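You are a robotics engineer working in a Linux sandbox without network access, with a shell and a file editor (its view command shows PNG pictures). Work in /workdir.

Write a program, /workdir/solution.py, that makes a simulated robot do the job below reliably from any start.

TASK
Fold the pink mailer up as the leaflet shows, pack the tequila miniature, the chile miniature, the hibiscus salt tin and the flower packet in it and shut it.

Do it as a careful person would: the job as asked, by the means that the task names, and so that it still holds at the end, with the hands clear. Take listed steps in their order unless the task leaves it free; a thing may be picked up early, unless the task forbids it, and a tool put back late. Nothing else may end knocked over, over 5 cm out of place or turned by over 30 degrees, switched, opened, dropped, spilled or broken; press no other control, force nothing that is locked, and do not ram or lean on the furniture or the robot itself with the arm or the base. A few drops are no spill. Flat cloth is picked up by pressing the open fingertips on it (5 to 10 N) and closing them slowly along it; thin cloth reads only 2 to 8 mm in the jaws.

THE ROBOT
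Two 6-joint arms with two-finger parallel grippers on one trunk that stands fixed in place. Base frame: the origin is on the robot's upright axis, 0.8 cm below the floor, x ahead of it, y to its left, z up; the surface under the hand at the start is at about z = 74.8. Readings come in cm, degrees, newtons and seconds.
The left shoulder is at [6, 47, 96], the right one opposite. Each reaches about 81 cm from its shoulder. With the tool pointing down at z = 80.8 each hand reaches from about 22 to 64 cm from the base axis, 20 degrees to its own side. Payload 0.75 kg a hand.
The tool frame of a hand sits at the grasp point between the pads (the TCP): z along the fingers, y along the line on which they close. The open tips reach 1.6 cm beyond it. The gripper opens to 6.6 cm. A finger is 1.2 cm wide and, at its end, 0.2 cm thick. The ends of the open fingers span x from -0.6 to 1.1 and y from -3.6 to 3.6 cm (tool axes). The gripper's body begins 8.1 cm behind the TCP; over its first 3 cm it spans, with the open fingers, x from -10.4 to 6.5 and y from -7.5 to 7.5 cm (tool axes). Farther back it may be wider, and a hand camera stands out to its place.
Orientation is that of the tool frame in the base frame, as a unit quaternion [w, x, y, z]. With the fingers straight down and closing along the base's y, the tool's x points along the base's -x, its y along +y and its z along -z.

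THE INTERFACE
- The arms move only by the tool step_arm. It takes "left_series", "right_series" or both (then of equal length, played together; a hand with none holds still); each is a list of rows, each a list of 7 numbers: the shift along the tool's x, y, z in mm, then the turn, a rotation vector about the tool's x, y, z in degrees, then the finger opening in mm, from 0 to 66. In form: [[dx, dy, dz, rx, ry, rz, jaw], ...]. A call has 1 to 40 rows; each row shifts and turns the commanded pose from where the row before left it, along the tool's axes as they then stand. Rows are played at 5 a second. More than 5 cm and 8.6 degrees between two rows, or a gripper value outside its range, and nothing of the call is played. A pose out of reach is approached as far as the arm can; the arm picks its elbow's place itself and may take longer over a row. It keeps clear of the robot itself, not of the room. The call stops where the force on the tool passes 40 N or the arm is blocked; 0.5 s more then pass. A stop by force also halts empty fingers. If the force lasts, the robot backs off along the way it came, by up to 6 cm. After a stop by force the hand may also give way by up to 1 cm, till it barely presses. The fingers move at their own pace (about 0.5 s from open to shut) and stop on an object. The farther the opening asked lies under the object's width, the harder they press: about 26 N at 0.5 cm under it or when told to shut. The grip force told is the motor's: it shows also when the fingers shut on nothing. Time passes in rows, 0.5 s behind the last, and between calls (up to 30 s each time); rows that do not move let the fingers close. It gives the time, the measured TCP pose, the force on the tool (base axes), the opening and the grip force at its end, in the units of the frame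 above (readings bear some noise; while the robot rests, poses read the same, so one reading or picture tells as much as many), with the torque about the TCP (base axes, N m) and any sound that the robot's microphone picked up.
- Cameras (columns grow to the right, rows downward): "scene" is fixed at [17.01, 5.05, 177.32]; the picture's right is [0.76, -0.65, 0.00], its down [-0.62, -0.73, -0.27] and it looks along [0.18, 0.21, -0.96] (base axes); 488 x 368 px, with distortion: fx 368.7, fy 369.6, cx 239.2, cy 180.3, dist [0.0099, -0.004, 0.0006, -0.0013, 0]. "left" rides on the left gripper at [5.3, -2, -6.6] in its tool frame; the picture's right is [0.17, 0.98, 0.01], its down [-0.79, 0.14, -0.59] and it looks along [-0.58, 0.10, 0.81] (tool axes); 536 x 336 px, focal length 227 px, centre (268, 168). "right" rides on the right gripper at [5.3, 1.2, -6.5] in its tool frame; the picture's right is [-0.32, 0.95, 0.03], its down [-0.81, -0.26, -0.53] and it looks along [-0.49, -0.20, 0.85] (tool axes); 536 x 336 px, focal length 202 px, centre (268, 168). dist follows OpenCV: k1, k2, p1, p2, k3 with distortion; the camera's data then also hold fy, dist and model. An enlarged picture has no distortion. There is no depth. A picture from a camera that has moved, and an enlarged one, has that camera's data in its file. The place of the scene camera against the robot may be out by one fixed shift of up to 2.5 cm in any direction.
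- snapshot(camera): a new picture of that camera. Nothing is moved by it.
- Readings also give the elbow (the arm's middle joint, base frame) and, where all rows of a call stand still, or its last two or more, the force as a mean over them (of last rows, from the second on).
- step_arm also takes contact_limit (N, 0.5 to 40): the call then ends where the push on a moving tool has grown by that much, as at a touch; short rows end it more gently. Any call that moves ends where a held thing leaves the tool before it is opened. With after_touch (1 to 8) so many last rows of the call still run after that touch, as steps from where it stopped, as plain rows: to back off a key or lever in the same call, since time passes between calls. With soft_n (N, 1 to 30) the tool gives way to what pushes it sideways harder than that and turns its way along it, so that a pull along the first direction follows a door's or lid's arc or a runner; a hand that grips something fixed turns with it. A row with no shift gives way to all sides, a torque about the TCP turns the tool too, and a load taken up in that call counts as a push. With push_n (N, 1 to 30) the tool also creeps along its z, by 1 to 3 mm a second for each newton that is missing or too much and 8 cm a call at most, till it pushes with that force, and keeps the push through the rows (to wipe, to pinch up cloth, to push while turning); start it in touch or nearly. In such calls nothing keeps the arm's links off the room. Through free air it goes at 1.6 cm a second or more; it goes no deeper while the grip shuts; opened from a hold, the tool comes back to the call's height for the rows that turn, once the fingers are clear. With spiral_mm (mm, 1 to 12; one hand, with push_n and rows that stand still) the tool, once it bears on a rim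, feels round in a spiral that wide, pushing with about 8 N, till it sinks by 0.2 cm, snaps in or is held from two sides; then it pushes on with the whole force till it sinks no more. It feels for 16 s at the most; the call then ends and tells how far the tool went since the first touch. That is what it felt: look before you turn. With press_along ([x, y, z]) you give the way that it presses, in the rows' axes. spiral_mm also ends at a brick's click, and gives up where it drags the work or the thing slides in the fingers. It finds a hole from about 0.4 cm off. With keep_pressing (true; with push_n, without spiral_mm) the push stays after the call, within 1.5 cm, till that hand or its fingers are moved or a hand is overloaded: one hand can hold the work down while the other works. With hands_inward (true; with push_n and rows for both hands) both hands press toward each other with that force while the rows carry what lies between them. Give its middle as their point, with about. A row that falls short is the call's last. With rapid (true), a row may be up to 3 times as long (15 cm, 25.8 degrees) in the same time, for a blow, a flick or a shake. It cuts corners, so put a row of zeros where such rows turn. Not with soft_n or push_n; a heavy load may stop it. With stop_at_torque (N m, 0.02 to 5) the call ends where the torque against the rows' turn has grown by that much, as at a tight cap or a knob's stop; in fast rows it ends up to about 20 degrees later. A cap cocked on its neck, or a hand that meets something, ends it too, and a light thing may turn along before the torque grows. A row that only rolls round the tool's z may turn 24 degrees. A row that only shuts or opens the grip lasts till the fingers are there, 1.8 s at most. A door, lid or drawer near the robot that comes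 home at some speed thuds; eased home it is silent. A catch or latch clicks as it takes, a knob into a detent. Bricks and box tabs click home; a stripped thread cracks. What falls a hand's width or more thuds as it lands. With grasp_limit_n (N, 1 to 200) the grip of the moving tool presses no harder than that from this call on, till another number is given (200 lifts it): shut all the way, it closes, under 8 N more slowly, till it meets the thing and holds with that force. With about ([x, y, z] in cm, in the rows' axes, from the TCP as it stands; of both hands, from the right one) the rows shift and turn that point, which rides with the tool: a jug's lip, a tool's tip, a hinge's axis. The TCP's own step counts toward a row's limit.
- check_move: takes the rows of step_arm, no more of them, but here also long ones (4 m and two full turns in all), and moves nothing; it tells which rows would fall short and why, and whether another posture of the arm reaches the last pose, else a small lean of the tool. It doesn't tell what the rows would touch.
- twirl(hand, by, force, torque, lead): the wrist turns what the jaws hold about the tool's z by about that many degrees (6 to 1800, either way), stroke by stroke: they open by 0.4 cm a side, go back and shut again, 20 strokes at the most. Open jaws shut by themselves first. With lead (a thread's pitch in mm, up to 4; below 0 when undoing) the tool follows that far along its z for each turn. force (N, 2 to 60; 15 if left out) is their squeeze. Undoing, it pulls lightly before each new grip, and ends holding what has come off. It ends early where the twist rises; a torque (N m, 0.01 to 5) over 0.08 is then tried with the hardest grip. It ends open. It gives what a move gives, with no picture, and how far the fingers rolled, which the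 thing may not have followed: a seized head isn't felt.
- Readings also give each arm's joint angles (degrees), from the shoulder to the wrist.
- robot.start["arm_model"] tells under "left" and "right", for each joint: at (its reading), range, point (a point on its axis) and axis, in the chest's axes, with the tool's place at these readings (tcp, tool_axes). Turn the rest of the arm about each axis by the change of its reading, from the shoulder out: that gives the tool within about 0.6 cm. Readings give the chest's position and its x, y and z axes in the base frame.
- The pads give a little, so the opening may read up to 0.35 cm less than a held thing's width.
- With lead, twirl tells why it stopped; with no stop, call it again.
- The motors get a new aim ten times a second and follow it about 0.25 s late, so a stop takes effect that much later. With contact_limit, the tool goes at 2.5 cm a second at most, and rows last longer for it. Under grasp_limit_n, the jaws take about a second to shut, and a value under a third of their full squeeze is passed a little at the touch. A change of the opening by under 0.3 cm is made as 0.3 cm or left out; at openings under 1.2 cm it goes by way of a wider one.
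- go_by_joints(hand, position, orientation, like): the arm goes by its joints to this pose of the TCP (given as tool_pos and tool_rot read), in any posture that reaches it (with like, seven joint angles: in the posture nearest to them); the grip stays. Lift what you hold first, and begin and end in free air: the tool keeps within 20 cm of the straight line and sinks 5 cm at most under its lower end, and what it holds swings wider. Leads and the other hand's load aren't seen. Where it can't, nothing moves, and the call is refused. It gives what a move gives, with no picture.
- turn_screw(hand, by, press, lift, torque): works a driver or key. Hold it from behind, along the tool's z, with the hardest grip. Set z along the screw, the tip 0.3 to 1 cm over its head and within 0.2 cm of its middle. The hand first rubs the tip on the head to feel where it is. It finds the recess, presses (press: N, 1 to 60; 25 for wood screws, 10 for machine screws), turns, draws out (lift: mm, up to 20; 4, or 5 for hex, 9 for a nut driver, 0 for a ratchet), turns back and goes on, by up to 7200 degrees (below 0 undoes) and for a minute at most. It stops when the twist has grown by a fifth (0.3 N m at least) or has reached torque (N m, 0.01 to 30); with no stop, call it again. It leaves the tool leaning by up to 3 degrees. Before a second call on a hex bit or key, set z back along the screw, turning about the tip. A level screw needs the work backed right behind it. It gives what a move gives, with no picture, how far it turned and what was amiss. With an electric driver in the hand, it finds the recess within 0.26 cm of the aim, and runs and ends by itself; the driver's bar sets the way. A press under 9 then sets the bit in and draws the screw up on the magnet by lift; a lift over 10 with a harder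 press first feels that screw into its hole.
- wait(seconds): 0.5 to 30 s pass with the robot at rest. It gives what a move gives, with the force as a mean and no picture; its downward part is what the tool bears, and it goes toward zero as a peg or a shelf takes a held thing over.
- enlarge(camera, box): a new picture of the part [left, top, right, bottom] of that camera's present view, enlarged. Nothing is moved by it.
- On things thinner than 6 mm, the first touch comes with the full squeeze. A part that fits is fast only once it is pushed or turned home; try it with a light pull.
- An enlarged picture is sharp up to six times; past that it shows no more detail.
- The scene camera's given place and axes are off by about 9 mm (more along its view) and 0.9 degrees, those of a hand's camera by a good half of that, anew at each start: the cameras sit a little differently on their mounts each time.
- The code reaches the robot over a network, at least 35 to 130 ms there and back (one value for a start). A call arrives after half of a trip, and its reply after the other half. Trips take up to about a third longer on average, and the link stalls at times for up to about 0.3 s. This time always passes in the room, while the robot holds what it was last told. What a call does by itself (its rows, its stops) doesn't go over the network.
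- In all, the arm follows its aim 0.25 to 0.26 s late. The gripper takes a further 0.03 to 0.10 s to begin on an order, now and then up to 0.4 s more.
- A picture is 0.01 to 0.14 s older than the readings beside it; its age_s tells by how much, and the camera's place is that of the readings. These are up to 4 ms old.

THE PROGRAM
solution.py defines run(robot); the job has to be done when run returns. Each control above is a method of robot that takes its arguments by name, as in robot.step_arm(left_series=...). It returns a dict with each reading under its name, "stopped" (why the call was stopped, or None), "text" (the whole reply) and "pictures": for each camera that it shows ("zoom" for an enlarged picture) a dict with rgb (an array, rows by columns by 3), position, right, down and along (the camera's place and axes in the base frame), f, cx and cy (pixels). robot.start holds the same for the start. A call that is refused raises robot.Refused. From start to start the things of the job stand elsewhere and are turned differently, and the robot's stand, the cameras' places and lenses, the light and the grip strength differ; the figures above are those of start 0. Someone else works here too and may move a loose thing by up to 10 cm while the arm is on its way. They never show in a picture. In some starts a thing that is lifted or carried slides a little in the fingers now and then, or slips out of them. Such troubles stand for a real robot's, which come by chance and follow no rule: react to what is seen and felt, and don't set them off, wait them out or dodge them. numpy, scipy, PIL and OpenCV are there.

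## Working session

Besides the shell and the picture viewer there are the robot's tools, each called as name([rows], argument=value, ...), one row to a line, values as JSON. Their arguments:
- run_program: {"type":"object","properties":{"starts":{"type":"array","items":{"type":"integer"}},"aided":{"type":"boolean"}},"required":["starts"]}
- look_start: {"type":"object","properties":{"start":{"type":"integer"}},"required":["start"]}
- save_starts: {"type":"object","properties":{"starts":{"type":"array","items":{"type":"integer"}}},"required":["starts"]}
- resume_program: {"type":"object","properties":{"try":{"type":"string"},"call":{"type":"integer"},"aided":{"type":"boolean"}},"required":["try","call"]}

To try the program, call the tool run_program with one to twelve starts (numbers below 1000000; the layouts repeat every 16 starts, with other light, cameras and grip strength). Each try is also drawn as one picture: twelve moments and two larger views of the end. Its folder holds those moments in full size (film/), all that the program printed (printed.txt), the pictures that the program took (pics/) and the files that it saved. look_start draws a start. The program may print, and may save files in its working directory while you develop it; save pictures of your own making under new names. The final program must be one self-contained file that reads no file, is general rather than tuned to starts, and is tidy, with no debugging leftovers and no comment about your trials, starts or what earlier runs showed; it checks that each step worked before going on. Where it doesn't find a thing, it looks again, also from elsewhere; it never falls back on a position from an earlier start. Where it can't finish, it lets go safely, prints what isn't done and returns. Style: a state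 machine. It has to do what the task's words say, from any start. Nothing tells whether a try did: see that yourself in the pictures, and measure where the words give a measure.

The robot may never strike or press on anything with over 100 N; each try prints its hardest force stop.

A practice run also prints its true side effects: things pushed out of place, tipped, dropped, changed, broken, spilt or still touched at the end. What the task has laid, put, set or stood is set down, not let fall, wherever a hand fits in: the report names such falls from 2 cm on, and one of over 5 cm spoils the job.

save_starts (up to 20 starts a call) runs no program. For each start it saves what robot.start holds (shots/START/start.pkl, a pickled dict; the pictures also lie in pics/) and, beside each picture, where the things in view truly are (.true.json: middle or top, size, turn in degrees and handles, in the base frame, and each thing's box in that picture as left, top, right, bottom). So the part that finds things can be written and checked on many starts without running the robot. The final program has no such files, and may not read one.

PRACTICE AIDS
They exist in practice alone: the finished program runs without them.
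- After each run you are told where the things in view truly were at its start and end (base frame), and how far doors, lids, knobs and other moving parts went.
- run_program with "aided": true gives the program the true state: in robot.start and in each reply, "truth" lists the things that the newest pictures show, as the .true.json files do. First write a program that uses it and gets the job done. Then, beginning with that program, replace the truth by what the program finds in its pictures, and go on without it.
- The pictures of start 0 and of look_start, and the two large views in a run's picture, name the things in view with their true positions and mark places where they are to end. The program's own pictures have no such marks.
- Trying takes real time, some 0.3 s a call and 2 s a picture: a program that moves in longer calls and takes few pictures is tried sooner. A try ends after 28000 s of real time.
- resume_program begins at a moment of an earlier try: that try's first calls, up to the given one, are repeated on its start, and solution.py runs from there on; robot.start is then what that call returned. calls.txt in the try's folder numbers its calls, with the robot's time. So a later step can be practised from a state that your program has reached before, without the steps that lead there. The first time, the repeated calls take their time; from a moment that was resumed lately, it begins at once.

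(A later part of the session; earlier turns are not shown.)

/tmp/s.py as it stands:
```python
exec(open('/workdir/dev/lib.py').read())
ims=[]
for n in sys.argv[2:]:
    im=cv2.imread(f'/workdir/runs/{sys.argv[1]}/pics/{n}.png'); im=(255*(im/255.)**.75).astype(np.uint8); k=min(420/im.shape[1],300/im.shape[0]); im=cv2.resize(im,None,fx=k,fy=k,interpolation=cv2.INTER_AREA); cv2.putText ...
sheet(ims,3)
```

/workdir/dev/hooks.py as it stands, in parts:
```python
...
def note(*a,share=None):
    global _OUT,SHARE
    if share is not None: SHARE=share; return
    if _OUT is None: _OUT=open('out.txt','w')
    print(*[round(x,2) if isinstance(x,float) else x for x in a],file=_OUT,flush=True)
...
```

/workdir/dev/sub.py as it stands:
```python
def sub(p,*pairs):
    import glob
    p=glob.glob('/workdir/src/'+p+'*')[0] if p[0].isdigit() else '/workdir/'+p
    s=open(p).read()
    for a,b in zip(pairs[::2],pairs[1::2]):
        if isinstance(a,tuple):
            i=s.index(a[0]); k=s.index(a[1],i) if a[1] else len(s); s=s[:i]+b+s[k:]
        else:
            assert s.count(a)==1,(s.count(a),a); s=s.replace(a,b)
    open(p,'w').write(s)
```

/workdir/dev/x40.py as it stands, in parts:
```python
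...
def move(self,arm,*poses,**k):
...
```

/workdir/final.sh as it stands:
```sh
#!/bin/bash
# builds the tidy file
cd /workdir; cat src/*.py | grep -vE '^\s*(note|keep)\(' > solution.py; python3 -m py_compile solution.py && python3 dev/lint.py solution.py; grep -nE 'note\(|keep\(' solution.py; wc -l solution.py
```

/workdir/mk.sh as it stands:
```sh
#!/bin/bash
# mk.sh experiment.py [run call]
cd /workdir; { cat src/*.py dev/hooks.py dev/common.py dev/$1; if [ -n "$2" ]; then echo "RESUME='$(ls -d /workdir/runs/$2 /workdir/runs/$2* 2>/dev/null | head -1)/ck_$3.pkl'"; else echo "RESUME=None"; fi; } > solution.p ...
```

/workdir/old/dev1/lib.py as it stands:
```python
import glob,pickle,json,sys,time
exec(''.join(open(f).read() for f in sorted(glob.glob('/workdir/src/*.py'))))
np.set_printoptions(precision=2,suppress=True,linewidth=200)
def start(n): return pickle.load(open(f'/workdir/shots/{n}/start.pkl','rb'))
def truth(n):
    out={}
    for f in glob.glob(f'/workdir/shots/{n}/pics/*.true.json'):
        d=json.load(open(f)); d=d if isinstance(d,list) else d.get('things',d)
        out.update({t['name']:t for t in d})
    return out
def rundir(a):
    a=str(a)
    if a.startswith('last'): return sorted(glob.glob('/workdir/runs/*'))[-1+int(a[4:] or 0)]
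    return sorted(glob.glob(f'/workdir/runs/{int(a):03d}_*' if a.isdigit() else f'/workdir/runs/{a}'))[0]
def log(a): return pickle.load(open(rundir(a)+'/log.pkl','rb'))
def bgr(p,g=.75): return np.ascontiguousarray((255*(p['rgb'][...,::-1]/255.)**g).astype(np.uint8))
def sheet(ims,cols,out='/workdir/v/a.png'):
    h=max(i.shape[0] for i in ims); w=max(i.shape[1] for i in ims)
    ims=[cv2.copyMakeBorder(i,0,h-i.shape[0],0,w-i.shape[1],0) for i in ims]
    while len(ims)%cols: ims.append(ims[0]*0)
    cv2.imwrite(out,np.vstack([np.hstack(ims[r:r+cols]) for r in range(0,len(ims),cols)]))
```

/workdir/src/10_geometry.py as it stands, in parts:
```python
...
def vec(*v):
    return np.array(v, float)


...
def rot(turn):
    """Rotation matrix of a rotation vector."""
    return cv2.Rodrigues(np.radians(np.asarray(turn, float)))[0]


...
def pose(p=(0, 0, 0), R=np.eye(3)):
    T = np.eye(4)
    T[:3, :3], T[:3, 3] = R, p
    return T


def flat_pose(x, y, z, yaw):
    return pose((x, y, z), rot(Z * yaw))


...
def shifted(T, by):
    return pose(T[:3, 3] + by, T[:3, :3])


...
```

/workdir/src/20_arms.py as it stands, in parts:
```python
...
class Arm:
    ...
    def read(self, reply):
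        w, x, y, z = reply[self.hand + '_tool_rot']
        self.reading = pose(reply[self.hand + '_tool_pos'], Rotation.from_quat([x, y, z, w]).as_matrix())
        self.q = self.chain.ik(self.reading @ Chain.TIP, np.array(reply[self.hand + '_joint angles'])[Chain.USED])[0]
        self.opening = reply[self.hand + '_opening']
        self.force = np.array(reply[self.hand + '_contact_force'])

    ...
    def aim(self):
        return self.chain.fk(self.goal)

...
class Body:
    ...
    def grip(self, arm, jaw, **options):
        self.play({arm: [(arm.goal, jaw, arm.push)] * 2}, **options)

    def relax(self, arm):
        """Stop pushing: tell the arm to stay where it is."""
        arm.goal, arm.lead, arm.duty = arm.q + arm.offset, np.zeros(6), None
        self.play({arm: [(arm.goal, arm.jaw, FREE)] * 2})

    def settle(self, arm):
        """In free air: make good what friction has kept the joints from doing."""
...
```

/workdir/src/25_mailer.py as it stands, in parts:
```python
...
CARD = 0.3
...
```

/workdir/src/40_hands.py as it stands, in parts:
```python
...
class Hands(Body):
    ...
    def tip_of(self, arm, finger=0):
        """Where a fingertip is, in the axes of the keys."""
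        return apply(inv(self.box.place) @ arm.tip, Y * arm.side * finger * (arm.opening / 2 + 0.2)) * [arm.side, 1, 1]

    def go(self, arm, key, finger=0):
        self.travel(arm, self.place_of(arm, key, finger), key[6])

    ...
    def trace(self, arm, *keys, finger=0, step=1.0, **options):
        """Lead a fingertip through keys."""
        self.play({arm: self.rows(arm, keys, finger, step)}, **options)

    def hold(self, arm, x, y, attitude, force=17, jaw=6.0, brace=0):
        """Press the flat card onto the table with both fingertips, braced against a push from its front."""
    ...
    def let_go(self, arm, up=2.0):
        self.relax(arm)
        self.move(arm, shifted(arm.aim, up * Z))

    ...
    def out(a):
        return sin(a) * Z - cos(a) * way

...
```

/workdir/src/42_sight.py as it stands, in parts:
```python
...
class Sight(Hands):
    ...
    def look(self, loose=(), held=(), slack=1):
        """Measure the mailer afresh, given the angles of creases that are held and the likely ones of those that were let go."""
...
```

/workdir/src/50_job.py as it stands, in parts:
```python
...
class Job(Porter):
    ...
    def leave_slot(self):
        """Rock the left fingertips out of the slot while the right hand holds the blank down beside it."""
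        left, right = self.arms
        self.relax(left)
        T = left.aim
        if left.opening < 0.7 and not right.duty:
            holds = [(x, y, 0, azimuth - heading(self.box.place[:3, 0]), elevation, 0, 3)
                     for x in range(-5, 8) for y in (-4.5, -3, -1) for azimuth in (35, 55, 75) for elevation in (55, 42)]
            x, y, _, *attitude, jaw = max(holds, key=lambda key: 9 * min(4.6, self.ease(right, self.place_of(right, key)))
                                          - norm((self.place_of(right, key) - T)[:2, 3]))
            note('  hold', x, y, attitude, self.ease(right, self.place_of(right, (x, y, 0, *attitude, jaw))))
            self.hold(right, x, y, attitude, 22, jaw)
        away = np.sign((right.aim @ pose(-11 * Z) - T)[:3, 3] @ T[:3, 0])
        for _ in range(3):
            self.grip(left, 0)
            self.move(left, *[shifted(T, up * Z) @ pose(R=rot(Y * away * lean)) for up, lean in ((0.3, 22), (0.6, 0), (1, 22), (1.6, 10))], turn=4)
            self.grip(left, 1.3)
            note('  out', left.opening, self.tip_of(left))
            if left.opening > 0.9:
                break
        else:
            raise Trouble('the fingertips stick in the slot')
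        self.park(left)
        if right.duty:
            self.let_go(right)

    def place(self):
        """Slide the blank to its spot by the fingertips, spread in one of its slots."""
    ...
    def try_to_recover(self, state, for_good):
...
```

resume_program(try="099_start250", call=107, aided=true)

```text
start 250: the program ran to its end; ended at 273 s after 67 calls; force stops 0; side effects: the hand isn't clear of kit box; picture: runs/101_start250/film.png
truly, at the start (base frame, cm): pink mailer middle [30.3, 8.0, 74.7], turned -76.0 degrees; tequila miniature middle [53.4, 36.9, 75.3], turned 51.0 degrees; pink mailer inside top [30.7, 8.1, 74.8], turned -76.0 degrees; chile miniature middle [51.8, -7.4, 75.3], turned -161.0 degrees; hibiscus salt tin middle [52.5, -20.4, 75.4], turned 7.0 degrees; flower packet middle [42.0, 55.5, 75.4], turned -126.0 degrees; pink mailer right wall top middle [34.2, -7.8, 74.7], turned to 0.0 degrees (shut 90.0, open 0.0); pink mailer right outer wall middle [33.4, -4.5, 74.7], turned to -0.0 degrees (shut 90.0, open 0.0); pink mailer right inner wall middle [35.0, -11.0, 74.7], turned to 0.0 degrees (shut 90.0, open 0.0); pink mailer right back ear middle [41.8, -1.6, 74.7], turned to 0.0 degrees (shut 90.0, open 0.0); pink mailer right front ear middle [24.6, -5.9, 74.7], turned to -0.0 degrees (shut 90.0, open 0.0); pink mailer left back ear middle [35.9, 21.9, 74.7], turned to 0.0 degrees (shut 90.0, open 0.0); pink mailer left inner wall middle [25.6, 27.0, 74.7], turned to 0.0 degrees (shut 90.0, open 0.0); pink mailer left wall top middle [26.4, 23.8, 74.7], turned to 0.0 degrees (shut 90.0, open 0.0); pink mailer left outer wall middle [27.2, 20.5, 74.7], turned to -0.0 degrees (shut 90.0, open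 0.0); pink mailer back wall middle [39.0, 10.2, 74.7], turned to -0.0 degrees (shut 90.0, open 0.0)
truly, at the end (base frame, cm): pink mailer middle [35.4, 8.0, 74.7], turned -12.0 degrees; tequila miniature middle [53.4, 36.9, 75.3], turned 51.0 degrees; pink mailer inside top [35.5, 8.4, 74.8], turned -12.0 degrees; chile miniature middle [45.0, -21.3, 75.3], turned 164.0 degrees; hibiscus salt tin middle [52.5, -20.4, 75.4], turned 7.0 degrees; flower packet middle [42.0, 55.5, 75.4], turned -126.0 degrees; pink mailer right front ear middle [45.5, -3.1, 74.7], turned to 0.0 degrees (shut 90.0, open 0.0); pink mailer front wall middle [33.6, -0.7, 74.7], turned to 0.2 degrees (shut 90.0, open 0.0); pink mailer right outer wall middle [48.1, 5.4, 74.7], turned to 0.4 degrees (shut 90.0, open 0.0); pink mailer right wall top middle [51.4, 4.7, 74.7], turned to -0.0 degrees (shut 90.0, open 0.0); pink mailer right inner wall middle [54.7, 4.1, 74.7], turned to -0.0 degrees (shut 90.0, open 0.0); pink mailer right back ear middle [49.1, 14.2, 74.7], turned to 0.0 degrees (shut 90.0, open 0.0); pink mailer back wall middle [37.2, 16.8, 74.7], turned to 0.0 degrees (shut 90.0, open 0.0); pink mailer left front ear middle [21.8, 1.8, 74.7], turned to 0.1 degrees (shut 90.0, open 0.0); pink mailer left outer wall middle [22.8, 10.6, 74.7], turned to 0.0 degrees (shut 90.0, open 0.0); pink mailer left back ear middle [25.3, 19.1, 74.7], turned to 0.0 degrees (shut 90.0, open 0.0)
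truly, parts that move: pink mailer right wall top turns from 90 (shut) to 0 (open) degrees: 0 at the start, 0 to 0 on the way, -0 at the end; pink mailer right outer wall turns from 90 (shut) to 0 (open) degrees: -0 at the start, -0 to 0.4 on the way, 0.4 at the end; pink mailer right inner wall turns from 90 (shut) to 0 (open) degrees: 0 at the start, 0 to 0 on the way, -0 at the end; pink mailer right back ear turns from 90 (shut) to 0 (open) degrees: 0 at the start, 0 to 0 on the way, 0 at the end; pink mailer right front ear turns from 90 (shut) to 0 (open) degrees: -0 at the start, -0 to -0 on the way, 0 at the end; pink mailer left back ear turns from 90 (shut) to 0 (open) degrees: 0 at the start, 0 to 0 on the way, 0 at the end; pink mailer left inner wall turns from 90 (shut) to 0 (open) degrees: 0 at the start, 0 to 0 on the way, 0 at the end; pink mailer left wall top turns from 90 (shut) to 0 (open) degrees: 0 at the start, 0 to 0 on the way, 0 at the end
```

```bash
cd /workdir && cut -c1-200 runs/101_start250/out.txt; ls runs/101_start250/pics | grep zoom.png | tr '\n' ' '
```

```text
slot (-9.2, 3.1, 0, 0, 90, -90, 0) (24, np.float64(0.796010867377815))
[112] place:  | [-0.   0.1 -0. ] 0.83 | err +0.06 +0.02 +0.1 
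  tap 0.0 [-9.11  3.19 -0.15]
[120] haul:  | [ 0.  -0.6 -0.3] 0.83 | err +0.04 +0.05 -0.1 
  hauled 0.0 [-9.22  3.17 -0.16]
[124] haul:  | [0.1 0.4 0.9] 0.84 | err +0.06 +0.02 -0.2 
  hauled 0.0 [-9.18  3.   -0.16]
[128] haul:  | [-0.3 -0.4 -0.5] 0.84 | err +0.08 +0.06 -0.1 
  hauled 0.0 [-9.23  3.08 -0.17]
[132] haul:  | [0.  0.2 0.4] 0.84 | err -0.07 -0.09 -0.3 
  hauled 0.0 [-9.17  2.77 -0.15]
  hold 7 -4.5 [46.56506150147587, 42, 0] 4.85
  start [-9.31  3.17 -0.16] [-9.07  6.92  0.8 ] x [-0.01 -1.    0.  ]
   row 1 tip [ 9.34  3.14 -0.11] aim [ 9.17  2.77 -0.1 ] lean 3.5 F [ 8.45 -4.39  1.9 ] R [-1.41 -5.6  23.3 ] 0.05
   row 2 tip [ 9.34  3.11 -0.05] aim [ 9.17  2.77 -0.05] lean 7.41 F [ 6.45 -3.58  1.4 ] R [-1.56 -5.32 23.3 ] 0.07
   row 3 tip [ 9.31  3.12 -0.02] aim [ 9.17  2.77 -0.  ] lean 10.92 F [ 6.48 -2.76  2.  ] R [-0.92 -5.5  23.3 ] 0.1
   row 4 tip [9.33 3.1  0.03] aim [9.17 2.77 0.05] lean 14.76 F [ 6.36 -2.17  2.7 ] R [-1.48 -6.22 24.  ] 0.15
   row 5 tip [9.56 3.03 0.23] aim [9.17 2.77 0.1 ] lean 19.11 F [ 8.52 -2.75  0.9 ] R [-0.99 -7.14 23.  ] 0.0
   row 6 tip [9.55 2.95 0.23] aim [9.17 2.77 0.15] lean 22.8 F [ 5.58 -2.84  0.  ] R [-2.03 -7.05 22.7 ] 0.0
   row 7 tip [9.23 2.81 0.15] aim [9.17 2.77 0.2 ] lean 19.03 F [-8.65  4.86  2.4 ] R [-1.36 -6.3  24.7 ] 0.0
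   row 8 tip [9.21 2.81 0.19] aim [9.17 2.77 0.25] lean 15.55 F [-8.24  5.36  2.2 ] R [-1.33 -5.99 24.5 ] 0.0
   row 9 tip [9.12 2.86 0.25] aim [9.17 2.77 0.3 ] lean 11.72 F [-9.52  6.12  2.6 ] R [-0.86 -5.79 23.9 ] 0.0
   row 10 tip [9.2  2.92 0.24] aim [9.17 2.77 0.35] lean 8.03 F [-9.29  6.47  2.7 ] R [-0.82 -5.99 24.8 ] 0.0
   row 11 tip [9.18 2.88 0.26] aim [9.17 2.77 0.4 ] lean 4.16 F [-9.55  5.29  2.  ] R [-1.17 -6.26 24.2 ] 0.0
   row 12 tip [9.13 2.87 0.39] aim [9.17 2.77 0.45] lean 0.93 F [-9.78  7.39  2.5 ] R [-0.5  -6.02 25.6 ] 0.0
   row 13 tip [9.05 2.56 0.12] aim [9.17 2.77 0.52] lean 3.99 F [ 9.35 -7.27 -4.1 ] R [-0.89 -6.1  23.5 ] 0.0
   row 14 tip [9.07 2.6  0.16] aim [9.17 2.77 0.58] lean 7.65 F [10.52 -7.03 -3.3 ] R [-1.56 -6.34 23.9 ] 0.0
   row 15 tip [9.12 2.66 0.16] aim [9.17 2.77 0.65] lean 11.34 F [10.44 -6.64 -4.1 ] R [-1.78 -5.77 23.5 ] 0.0
   row 16 tip [9.16 2.84 0.19] aim [9.17 2.77 0.72] lean 14.98 F [10.5  -5.92 -4.3 ] R [-1.44 -5.91 23.7 ] 0.0
   row 17 tip [9.26 2.9  0.25] aim [9.17 2.77 0.78] lean 18.39 F [10.14 -5.68 -4.5 ] R [-1.28 -7.71 23.3 ] 0.0
   row 18 tip [9.22 2.85 0.35] aim [9.17 2.77 0.85] lean 22.2 F [ 9.59 -5.49 -4.7 ] R [-2.4  -7.74 23.9 ] 0.0
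   row 19 tip [8.97 2.96 0.41] aim [9.17 2.77 1.05] lean 18.62 F [-3.82  2.69 -2.9 ] R [-0.58 -5.63 23.9 ] 0.0
   row 20 tip [9.13 2.81 1.02] aim [9.17 2.77 1.25] lean 14.61 F [-8.2   5.67  2.3 ] R [-0.17 -5.65 24.9 ] 0.0
   row 21 tip [9.14 2.8  1.4 ] aim [9.17 2.77 1.45] lean 10.64 F [-8.26  5.45  1.9 ] R [-0.81 -6.5  24.1 ] 0.0
  out 1.3 [-9.28  2.83  1.43]
[174] place:  | [0.  0.  0.2] 0.81 | err +0.05 -0.01 -0.0 
=== place at call 174, 273s, cpu 4
=== lift_lid at call 174, 273s, cpu 4
Traceback (most recent call last):
  File "solution.py", line 2399, in run
    robot.job=j; experiment(j,name)
                 ~~~~~~~~~~^^^^^^^^
  File "solution.py", line 2466, in experiment
    j.work(name)
    ~~~~~~^^^^^^
  File "solution.py", line 2312, in work
    keep(self, state)
    ~~~~^^^^^^^^^^^^^
  File "solution.py", line 2379, in keep
    if name==STOP: raise KeyboardInterrupt('stop')
                   ^^^^^^^^^^^^^^^^^^^^^^^^^^^^^^^
KeyboardInterrupt: stop

135_zoom.png 144_zoom.png 148_zoom.png 152_zoom.png 156_zoom.png 170_zoom.png 175_zoom.png 178_zoom.png 181_zoom.png 184_zoom.png 190_zoom.png 201_zoom.png 
```

```bash
cd /workdir && ./final.sh && md5sum solution.py old/final_v12.py runs/100_start260/solution.py; grep -h "TROUBLE place\|TROUBLE lift_lid" runs/09[1-9]_*/out.txt | cut -c1-90; python3 /tmp/s.py 101_start250 170_zoom 175_zoom 178_zoom 181_zoom 184_zoom 190_zoom
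```

```text
unused function run
unused global run
attribute box ravel 1362
2303 solution.py
e9696791a47ea0f11c5a21717c243269  solution.py
e9696791a47ea0f11c5a21717c243269  old/final_v12.py
e9696791a47ea0f11c5a21717c243269  runs/100_start260/solution.py
TROUBLE place the fingertips miss the slot
TROUBLE place the fingertips miss the slot
TROUBLE place the fingertips miss the slot
TROUBLE place the fingertips miss the slot
TROUBLE place stopped in row 11 (left hand): the force on the tool passed its limit at 40 
TROUBLE place stopped in row 11 (left hand): the force on the tool passed its limit at 40 
TROUBLE place stopped in row 1 (left hand): the force on the tool passed its limit at 40 N
TROUBLE place stopped in row 7 (left hand): the force on the tool passed its limit at 40 N
TROUBLE place stopped in row 5 (left hand): the force on the tool passed its limit at 40 N
TROUBLE lift_lid stopped in row 16 (right hand): the force on the tool passed its limit at
```

View /workdir/v/a.png

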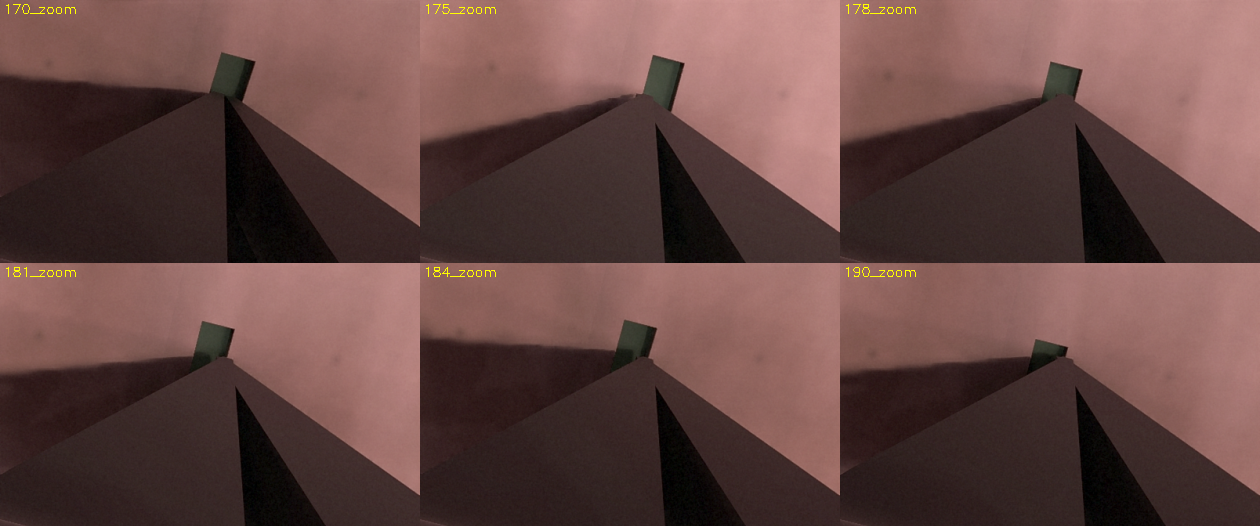

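```bash
cd /workdir && cat > dev/x41.py <<'E'
FIRST=None
STOP=None
VARIANTS={'A':(((0.3, 22), (0.6, 0), (1, 22), (1.6, 10)),4),
          'B':(((0.3, 22), (0.6, 0), (1, 22), (1.6, 10)),2),
          'C':(((0.7, 22), (1.6, 22), (1.8, 10)),2.5)}
def experiment(j,name):
    left,right=j.arms
    if not right.duty: j.hold(right,7,-4.5,(47,42,0),22,3)
    left.duty=None
    x,y,att=-9.2,3.1,(0,90,-90)
    for i in range(24):
        v='ABC'[i%3]; marks,turn=VARIANTS[v]
        try:
            j.go(left,(x,y,2,*att,0)); drift=0
            if i%3==0: j.look()
            for aside in (0,0,-0.1,0.1,-0.2,0.2):
                at=(x+aside-drift,y)
                j.trace(left,(*at,0.9,*att,0),(*at,0.4,*att,0),step=0.4); j.settle(left)
                j.trace(left,*[(*at,z,*att,0,0,0,-f) for z,f in ((0.2,0),(-0.15,2),(-0.15,5))],step=0.3)
                j.grip(left,1.3)
                if left.opening<0.7: break
                drift+=0.6*(j.tip_of(left)[0]-x-aside); j.let_go(left,1)
            else: note(v,'MISS'); continue
            j.move(left,shifted(left.aim,j.box.place[:3,:3]@vec(*j.rng.uniform(-.3,.3,2),0)),push=-2*Z)
            o=left.opening
            j.relax(left); T=left.aim
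            away=np.sign((right.aim@pose(-11*Z)-T)[:3,3]@T[:3,0])
            j.grip(left,0); o2=left.opening
            j.move(left,*[shifted(T,up*Z)@pose(R=rot(Y*away*lean)) for up,lean in marks],turn=turn)
            j.grip(left,1.3)
            note(v,'in',o,o2,'out',left.opening,j.tip_of(left),'STUCK' if left.opening<.9 else '')
            if left.opening<.9: j.leave_slot(); j.hold(right,7,-4.5,(47,42,0),22,3)
        except Trouble as t:
            note(v,'TROUBLE',str(t)[:60],left.force,left.opening,j.tip_of(left)); j.try_to_recover('place',False)
            if not right.duty: j.hold(right,7,-4.5,(47,42,0),22,3)
E
./mk.sh x41.py 099_start250 149
```

```text
(no output)
```

resume_program(try="099_start250", call=149, aided=true)

```text
start 250: the program ran to its end; ended at 946 s after 323 calls; force stops 2, the hardest at 40 N; side effects: kit box is still touched; kit box front is still touched; picture: runs/102_start250/film.png
truly, at the start (base frame, cm): pink mailer middle [30.3, 8.0, 74.7], turned -76.0 degrees; tequila miniature middle [53.4, 36.9, 75.3], turned 51.0 degrees; pink mailer inside top [30.7, 8.1, 74.8], turned -76.0 degrees; chile miniature middle [51.8, -7.4, 75.3], turned -161.0 degrees; hibiscus salt tin middle [52.5, -20.4, 75.4], turned 7.0 degrees; flower packet middle [42.0, 55.5, 75.4], turned -126.0 degrees; pink mailer right wall top middle [34.2, -7.8, 74.7], turned to 0.0 degrees (shut 90.0, open 0.0); pink mailer right outer wall middle [33.4, -4.5, 74.7], turned to -0.0 degrees (shut 90.0, open 0.0); pink mailer right inner wall middle [35.0, -11.0, 74.7], turned to 0.0 degrees (shut 90.0, open 0.0); pink mailer right back ear middle [41.8, -1.6, 74.7], turned to 0.0 degrees (shut 90.0, open 0.0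); pink mailer right front ear middle [24.6, -5.9, 74.7], turned to -0.0 degrees (shut 90.0, open 0.0); pink mailer left back ear middle [35.9, 21.9, 74.7], turned to 0.0 degrees (shut 90.0, open 0.0); pink mailer left inner wall middle [25.6, 27.0, 74.7], turned to 0.0 degrees (shut 90.0, open 0.0); pink mailer left wall top middle [26.4, 23.8, 74.7], turned to 0.0 degrees (shut 90.0, open 0.0); pink mailer left outer wall middle [27.2, 20.5, 74.7], turned to -0.0 degrees (shut 90.0, open 0.0); pink mailer back wall middle [39.0, 10.2, 74.7], turned to -0.0 degrees (shut 90.0, open 0.0)
truly, at the end (base frame, cm): pink mailer middle [35.4, 8.2, 74.7], turned -11.0 degrees; tequila miniature middle [53.4, 36.9, 75.3], turned 51.0 degrees; pink mailer inside top [35.5, 8.6, 74.8], turned -11.0 degrees; chile miniature middle [45.0, -21.3, 75.3], turned 164.0 degrees; hibiscus salt tin middle [52.5, -20.4, 75.4], turned 7.0 degrees; flower packet middle [42.0, 55.5, 75.4], turned -126.0 degrees; pink mailer right outer wall middle [48.1, 5.8, 74.7], turned to 0.2 degrees (shut 90.0, open 0.0); pink mailer right back ear middle [49.0, 14.6, 74.7], turned to 0.3 degrees (shut 90.0, open 0.0); pink mailer front wall middle [33.8, -0.5, 74.7], turned to 0.3 degrees (shut 90.0, open 0.0); pink mailer right front ear middle [45.7, -2.7, 74.7], turned to 0.4 degrees (shut 90.0, open 0.0); pink mailer right wall top middle [51.4, 5.1, 74.7], turned to -0.1 degrees (shut 90.0, open 0.0); pink mailer back wall middle [37.1, 17.0, 74.7], turned to -0.0 degrees (shut 90.0, open 0.0); pink mailer right inner wall middle [54.7, 4.5, 74.7], turned to -0.1 degrees (shut 90.0, open 0.0); pink mailer right lid wing middle [49.6, 23.7, 74.7], turned to 0.1 degrees (shut 90.0, open 0.0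); pink mailer lid middle [38.8, 25.7, 74.7], turned to 0.0 degrees (shut 90.0, open 0.0); pink mailer left front ear middle [21.9, 1.9, 74.7], turned to 0.0 degrees (shut 90.0, open 0.0)
truly, parts that move: pink mailer right wall top turns from 90 (shut) to 0 (open) degrees: 0 at the start, -0.1 to 0 on the way, -0.1 at the end; pink mailer right outer wall turns from 90 (shut) to 0 (open) degrees: -0 at the start, -0 to 0.6 on the way, 0.2 at the end; pink mailer right inner wall turns from 90 (shut) to 0 (open) degrees: 0 at the start, -0.1 to 0 on the way, -0.1 at the end; pink mailer right back ear turns from 90 (shut) to 0 (open) degrees: 0 at the start, 0 to 0.4 on the way, 0.3 at the end; pink mailer right front ear turns from 90 (shut) to 0 (open) degrees: -0 at the start, -0 to 0.4 on the way, 0.4 at the end; pink mailer left back ear turns from 90 (shut) to 0 (open) degrees: 0 at the start, 0 to 0.3 on the way, 0.3 at the end; pink mailer left inner wall turns from 90 (shut) to 0 (open) degrees: 0 at the start, 0 to 0 on the way, 0 at the end; pink mailer left wall top turns from 90 (shut) to 0 (open) degrees: 0 at the start, 0 to 0 on the way, -0 at the end
```

```bash
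cd /workdir && ./final.sh >/dev/null; grep -v '^\[' runs/102_start250/out.txt | cut -c1-170
```

```text
A in 0.0 0.0 out 1.3 [-9.07  3.19  1.6 ] 
B in 0.0 0.0 out 1.3 [-9.16  3.14  1.58] 
C in 0.0 0.03 out 1.3 [-9.19  3.25  1.79] 
A in 0.0 0.0 out 1.3 [-9.06  3.15  1.59] 
B in 0.0 0.03 out 1.3 [-9.31  3.09  1.67] 
C in 0.0 0.0 out 1.3 [-9.28  3.14  1.87] 
A in 0.0 0.0 out 1.3 [-9.3   3.16  1.52] 
B in 0.0 0.0 out 1.3 [-9.27  3.26  1.56] 
C in 0.03 0.05 out 1.3 [-9.45  3.18  1.75] 
A in 0.0 0.0 out 1.3 [-9.29  3.19  1.5 ] 
   >> 297 stopped in row 16 (left hand): the force on the tool passed its limit at 40 N (the readings are from after the stop); the commanded pose is now the measured one
B TROUBLE stopped in row 16 (left hand): the force on the tool passed  [ 4.5 -3.3 -0.4] 0.0 [-9.34  3.11  0.31]
C in 0.05 0.05 out 1.3 [-9.3   2.91  1.85] 
A in 0.0 0.0 out 1.3 [-9.13  2.99  1.66] 
B in 0.03 0.03 out 1.3 [-9.11  2.93  1.68] 
C in 0.0 0.0 out 1.3 [-9.21  3.    1.83] 
A in 0.0 0.0 out 1.3 [-9.05  2.96  1.63] 
B in 0.03 0.03 out 1.3 [-9.14  2.99  1.67] 
C in 0.0 0.0 out 1.3 [-9.23  3.17  1.84] 
A in 0.0 0.0 out 1.3 [-9.16  3.06  1.62] 
B in 0.0 0.0 out 1.3 [-9.3   3.28  1.56] 
C in 0.0 0.0 out 1.3 [-9.3   3.28  1.68] 
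A in 0.0 0.0 out 1.3 [-9.25  3.37  1.58] 
B in 0.0 0.0 out 1.3 [-9.33  3.17  1.56] 
C in 0.03 0.03 out 1.3 [-9.44  3.46  1.77] 
```

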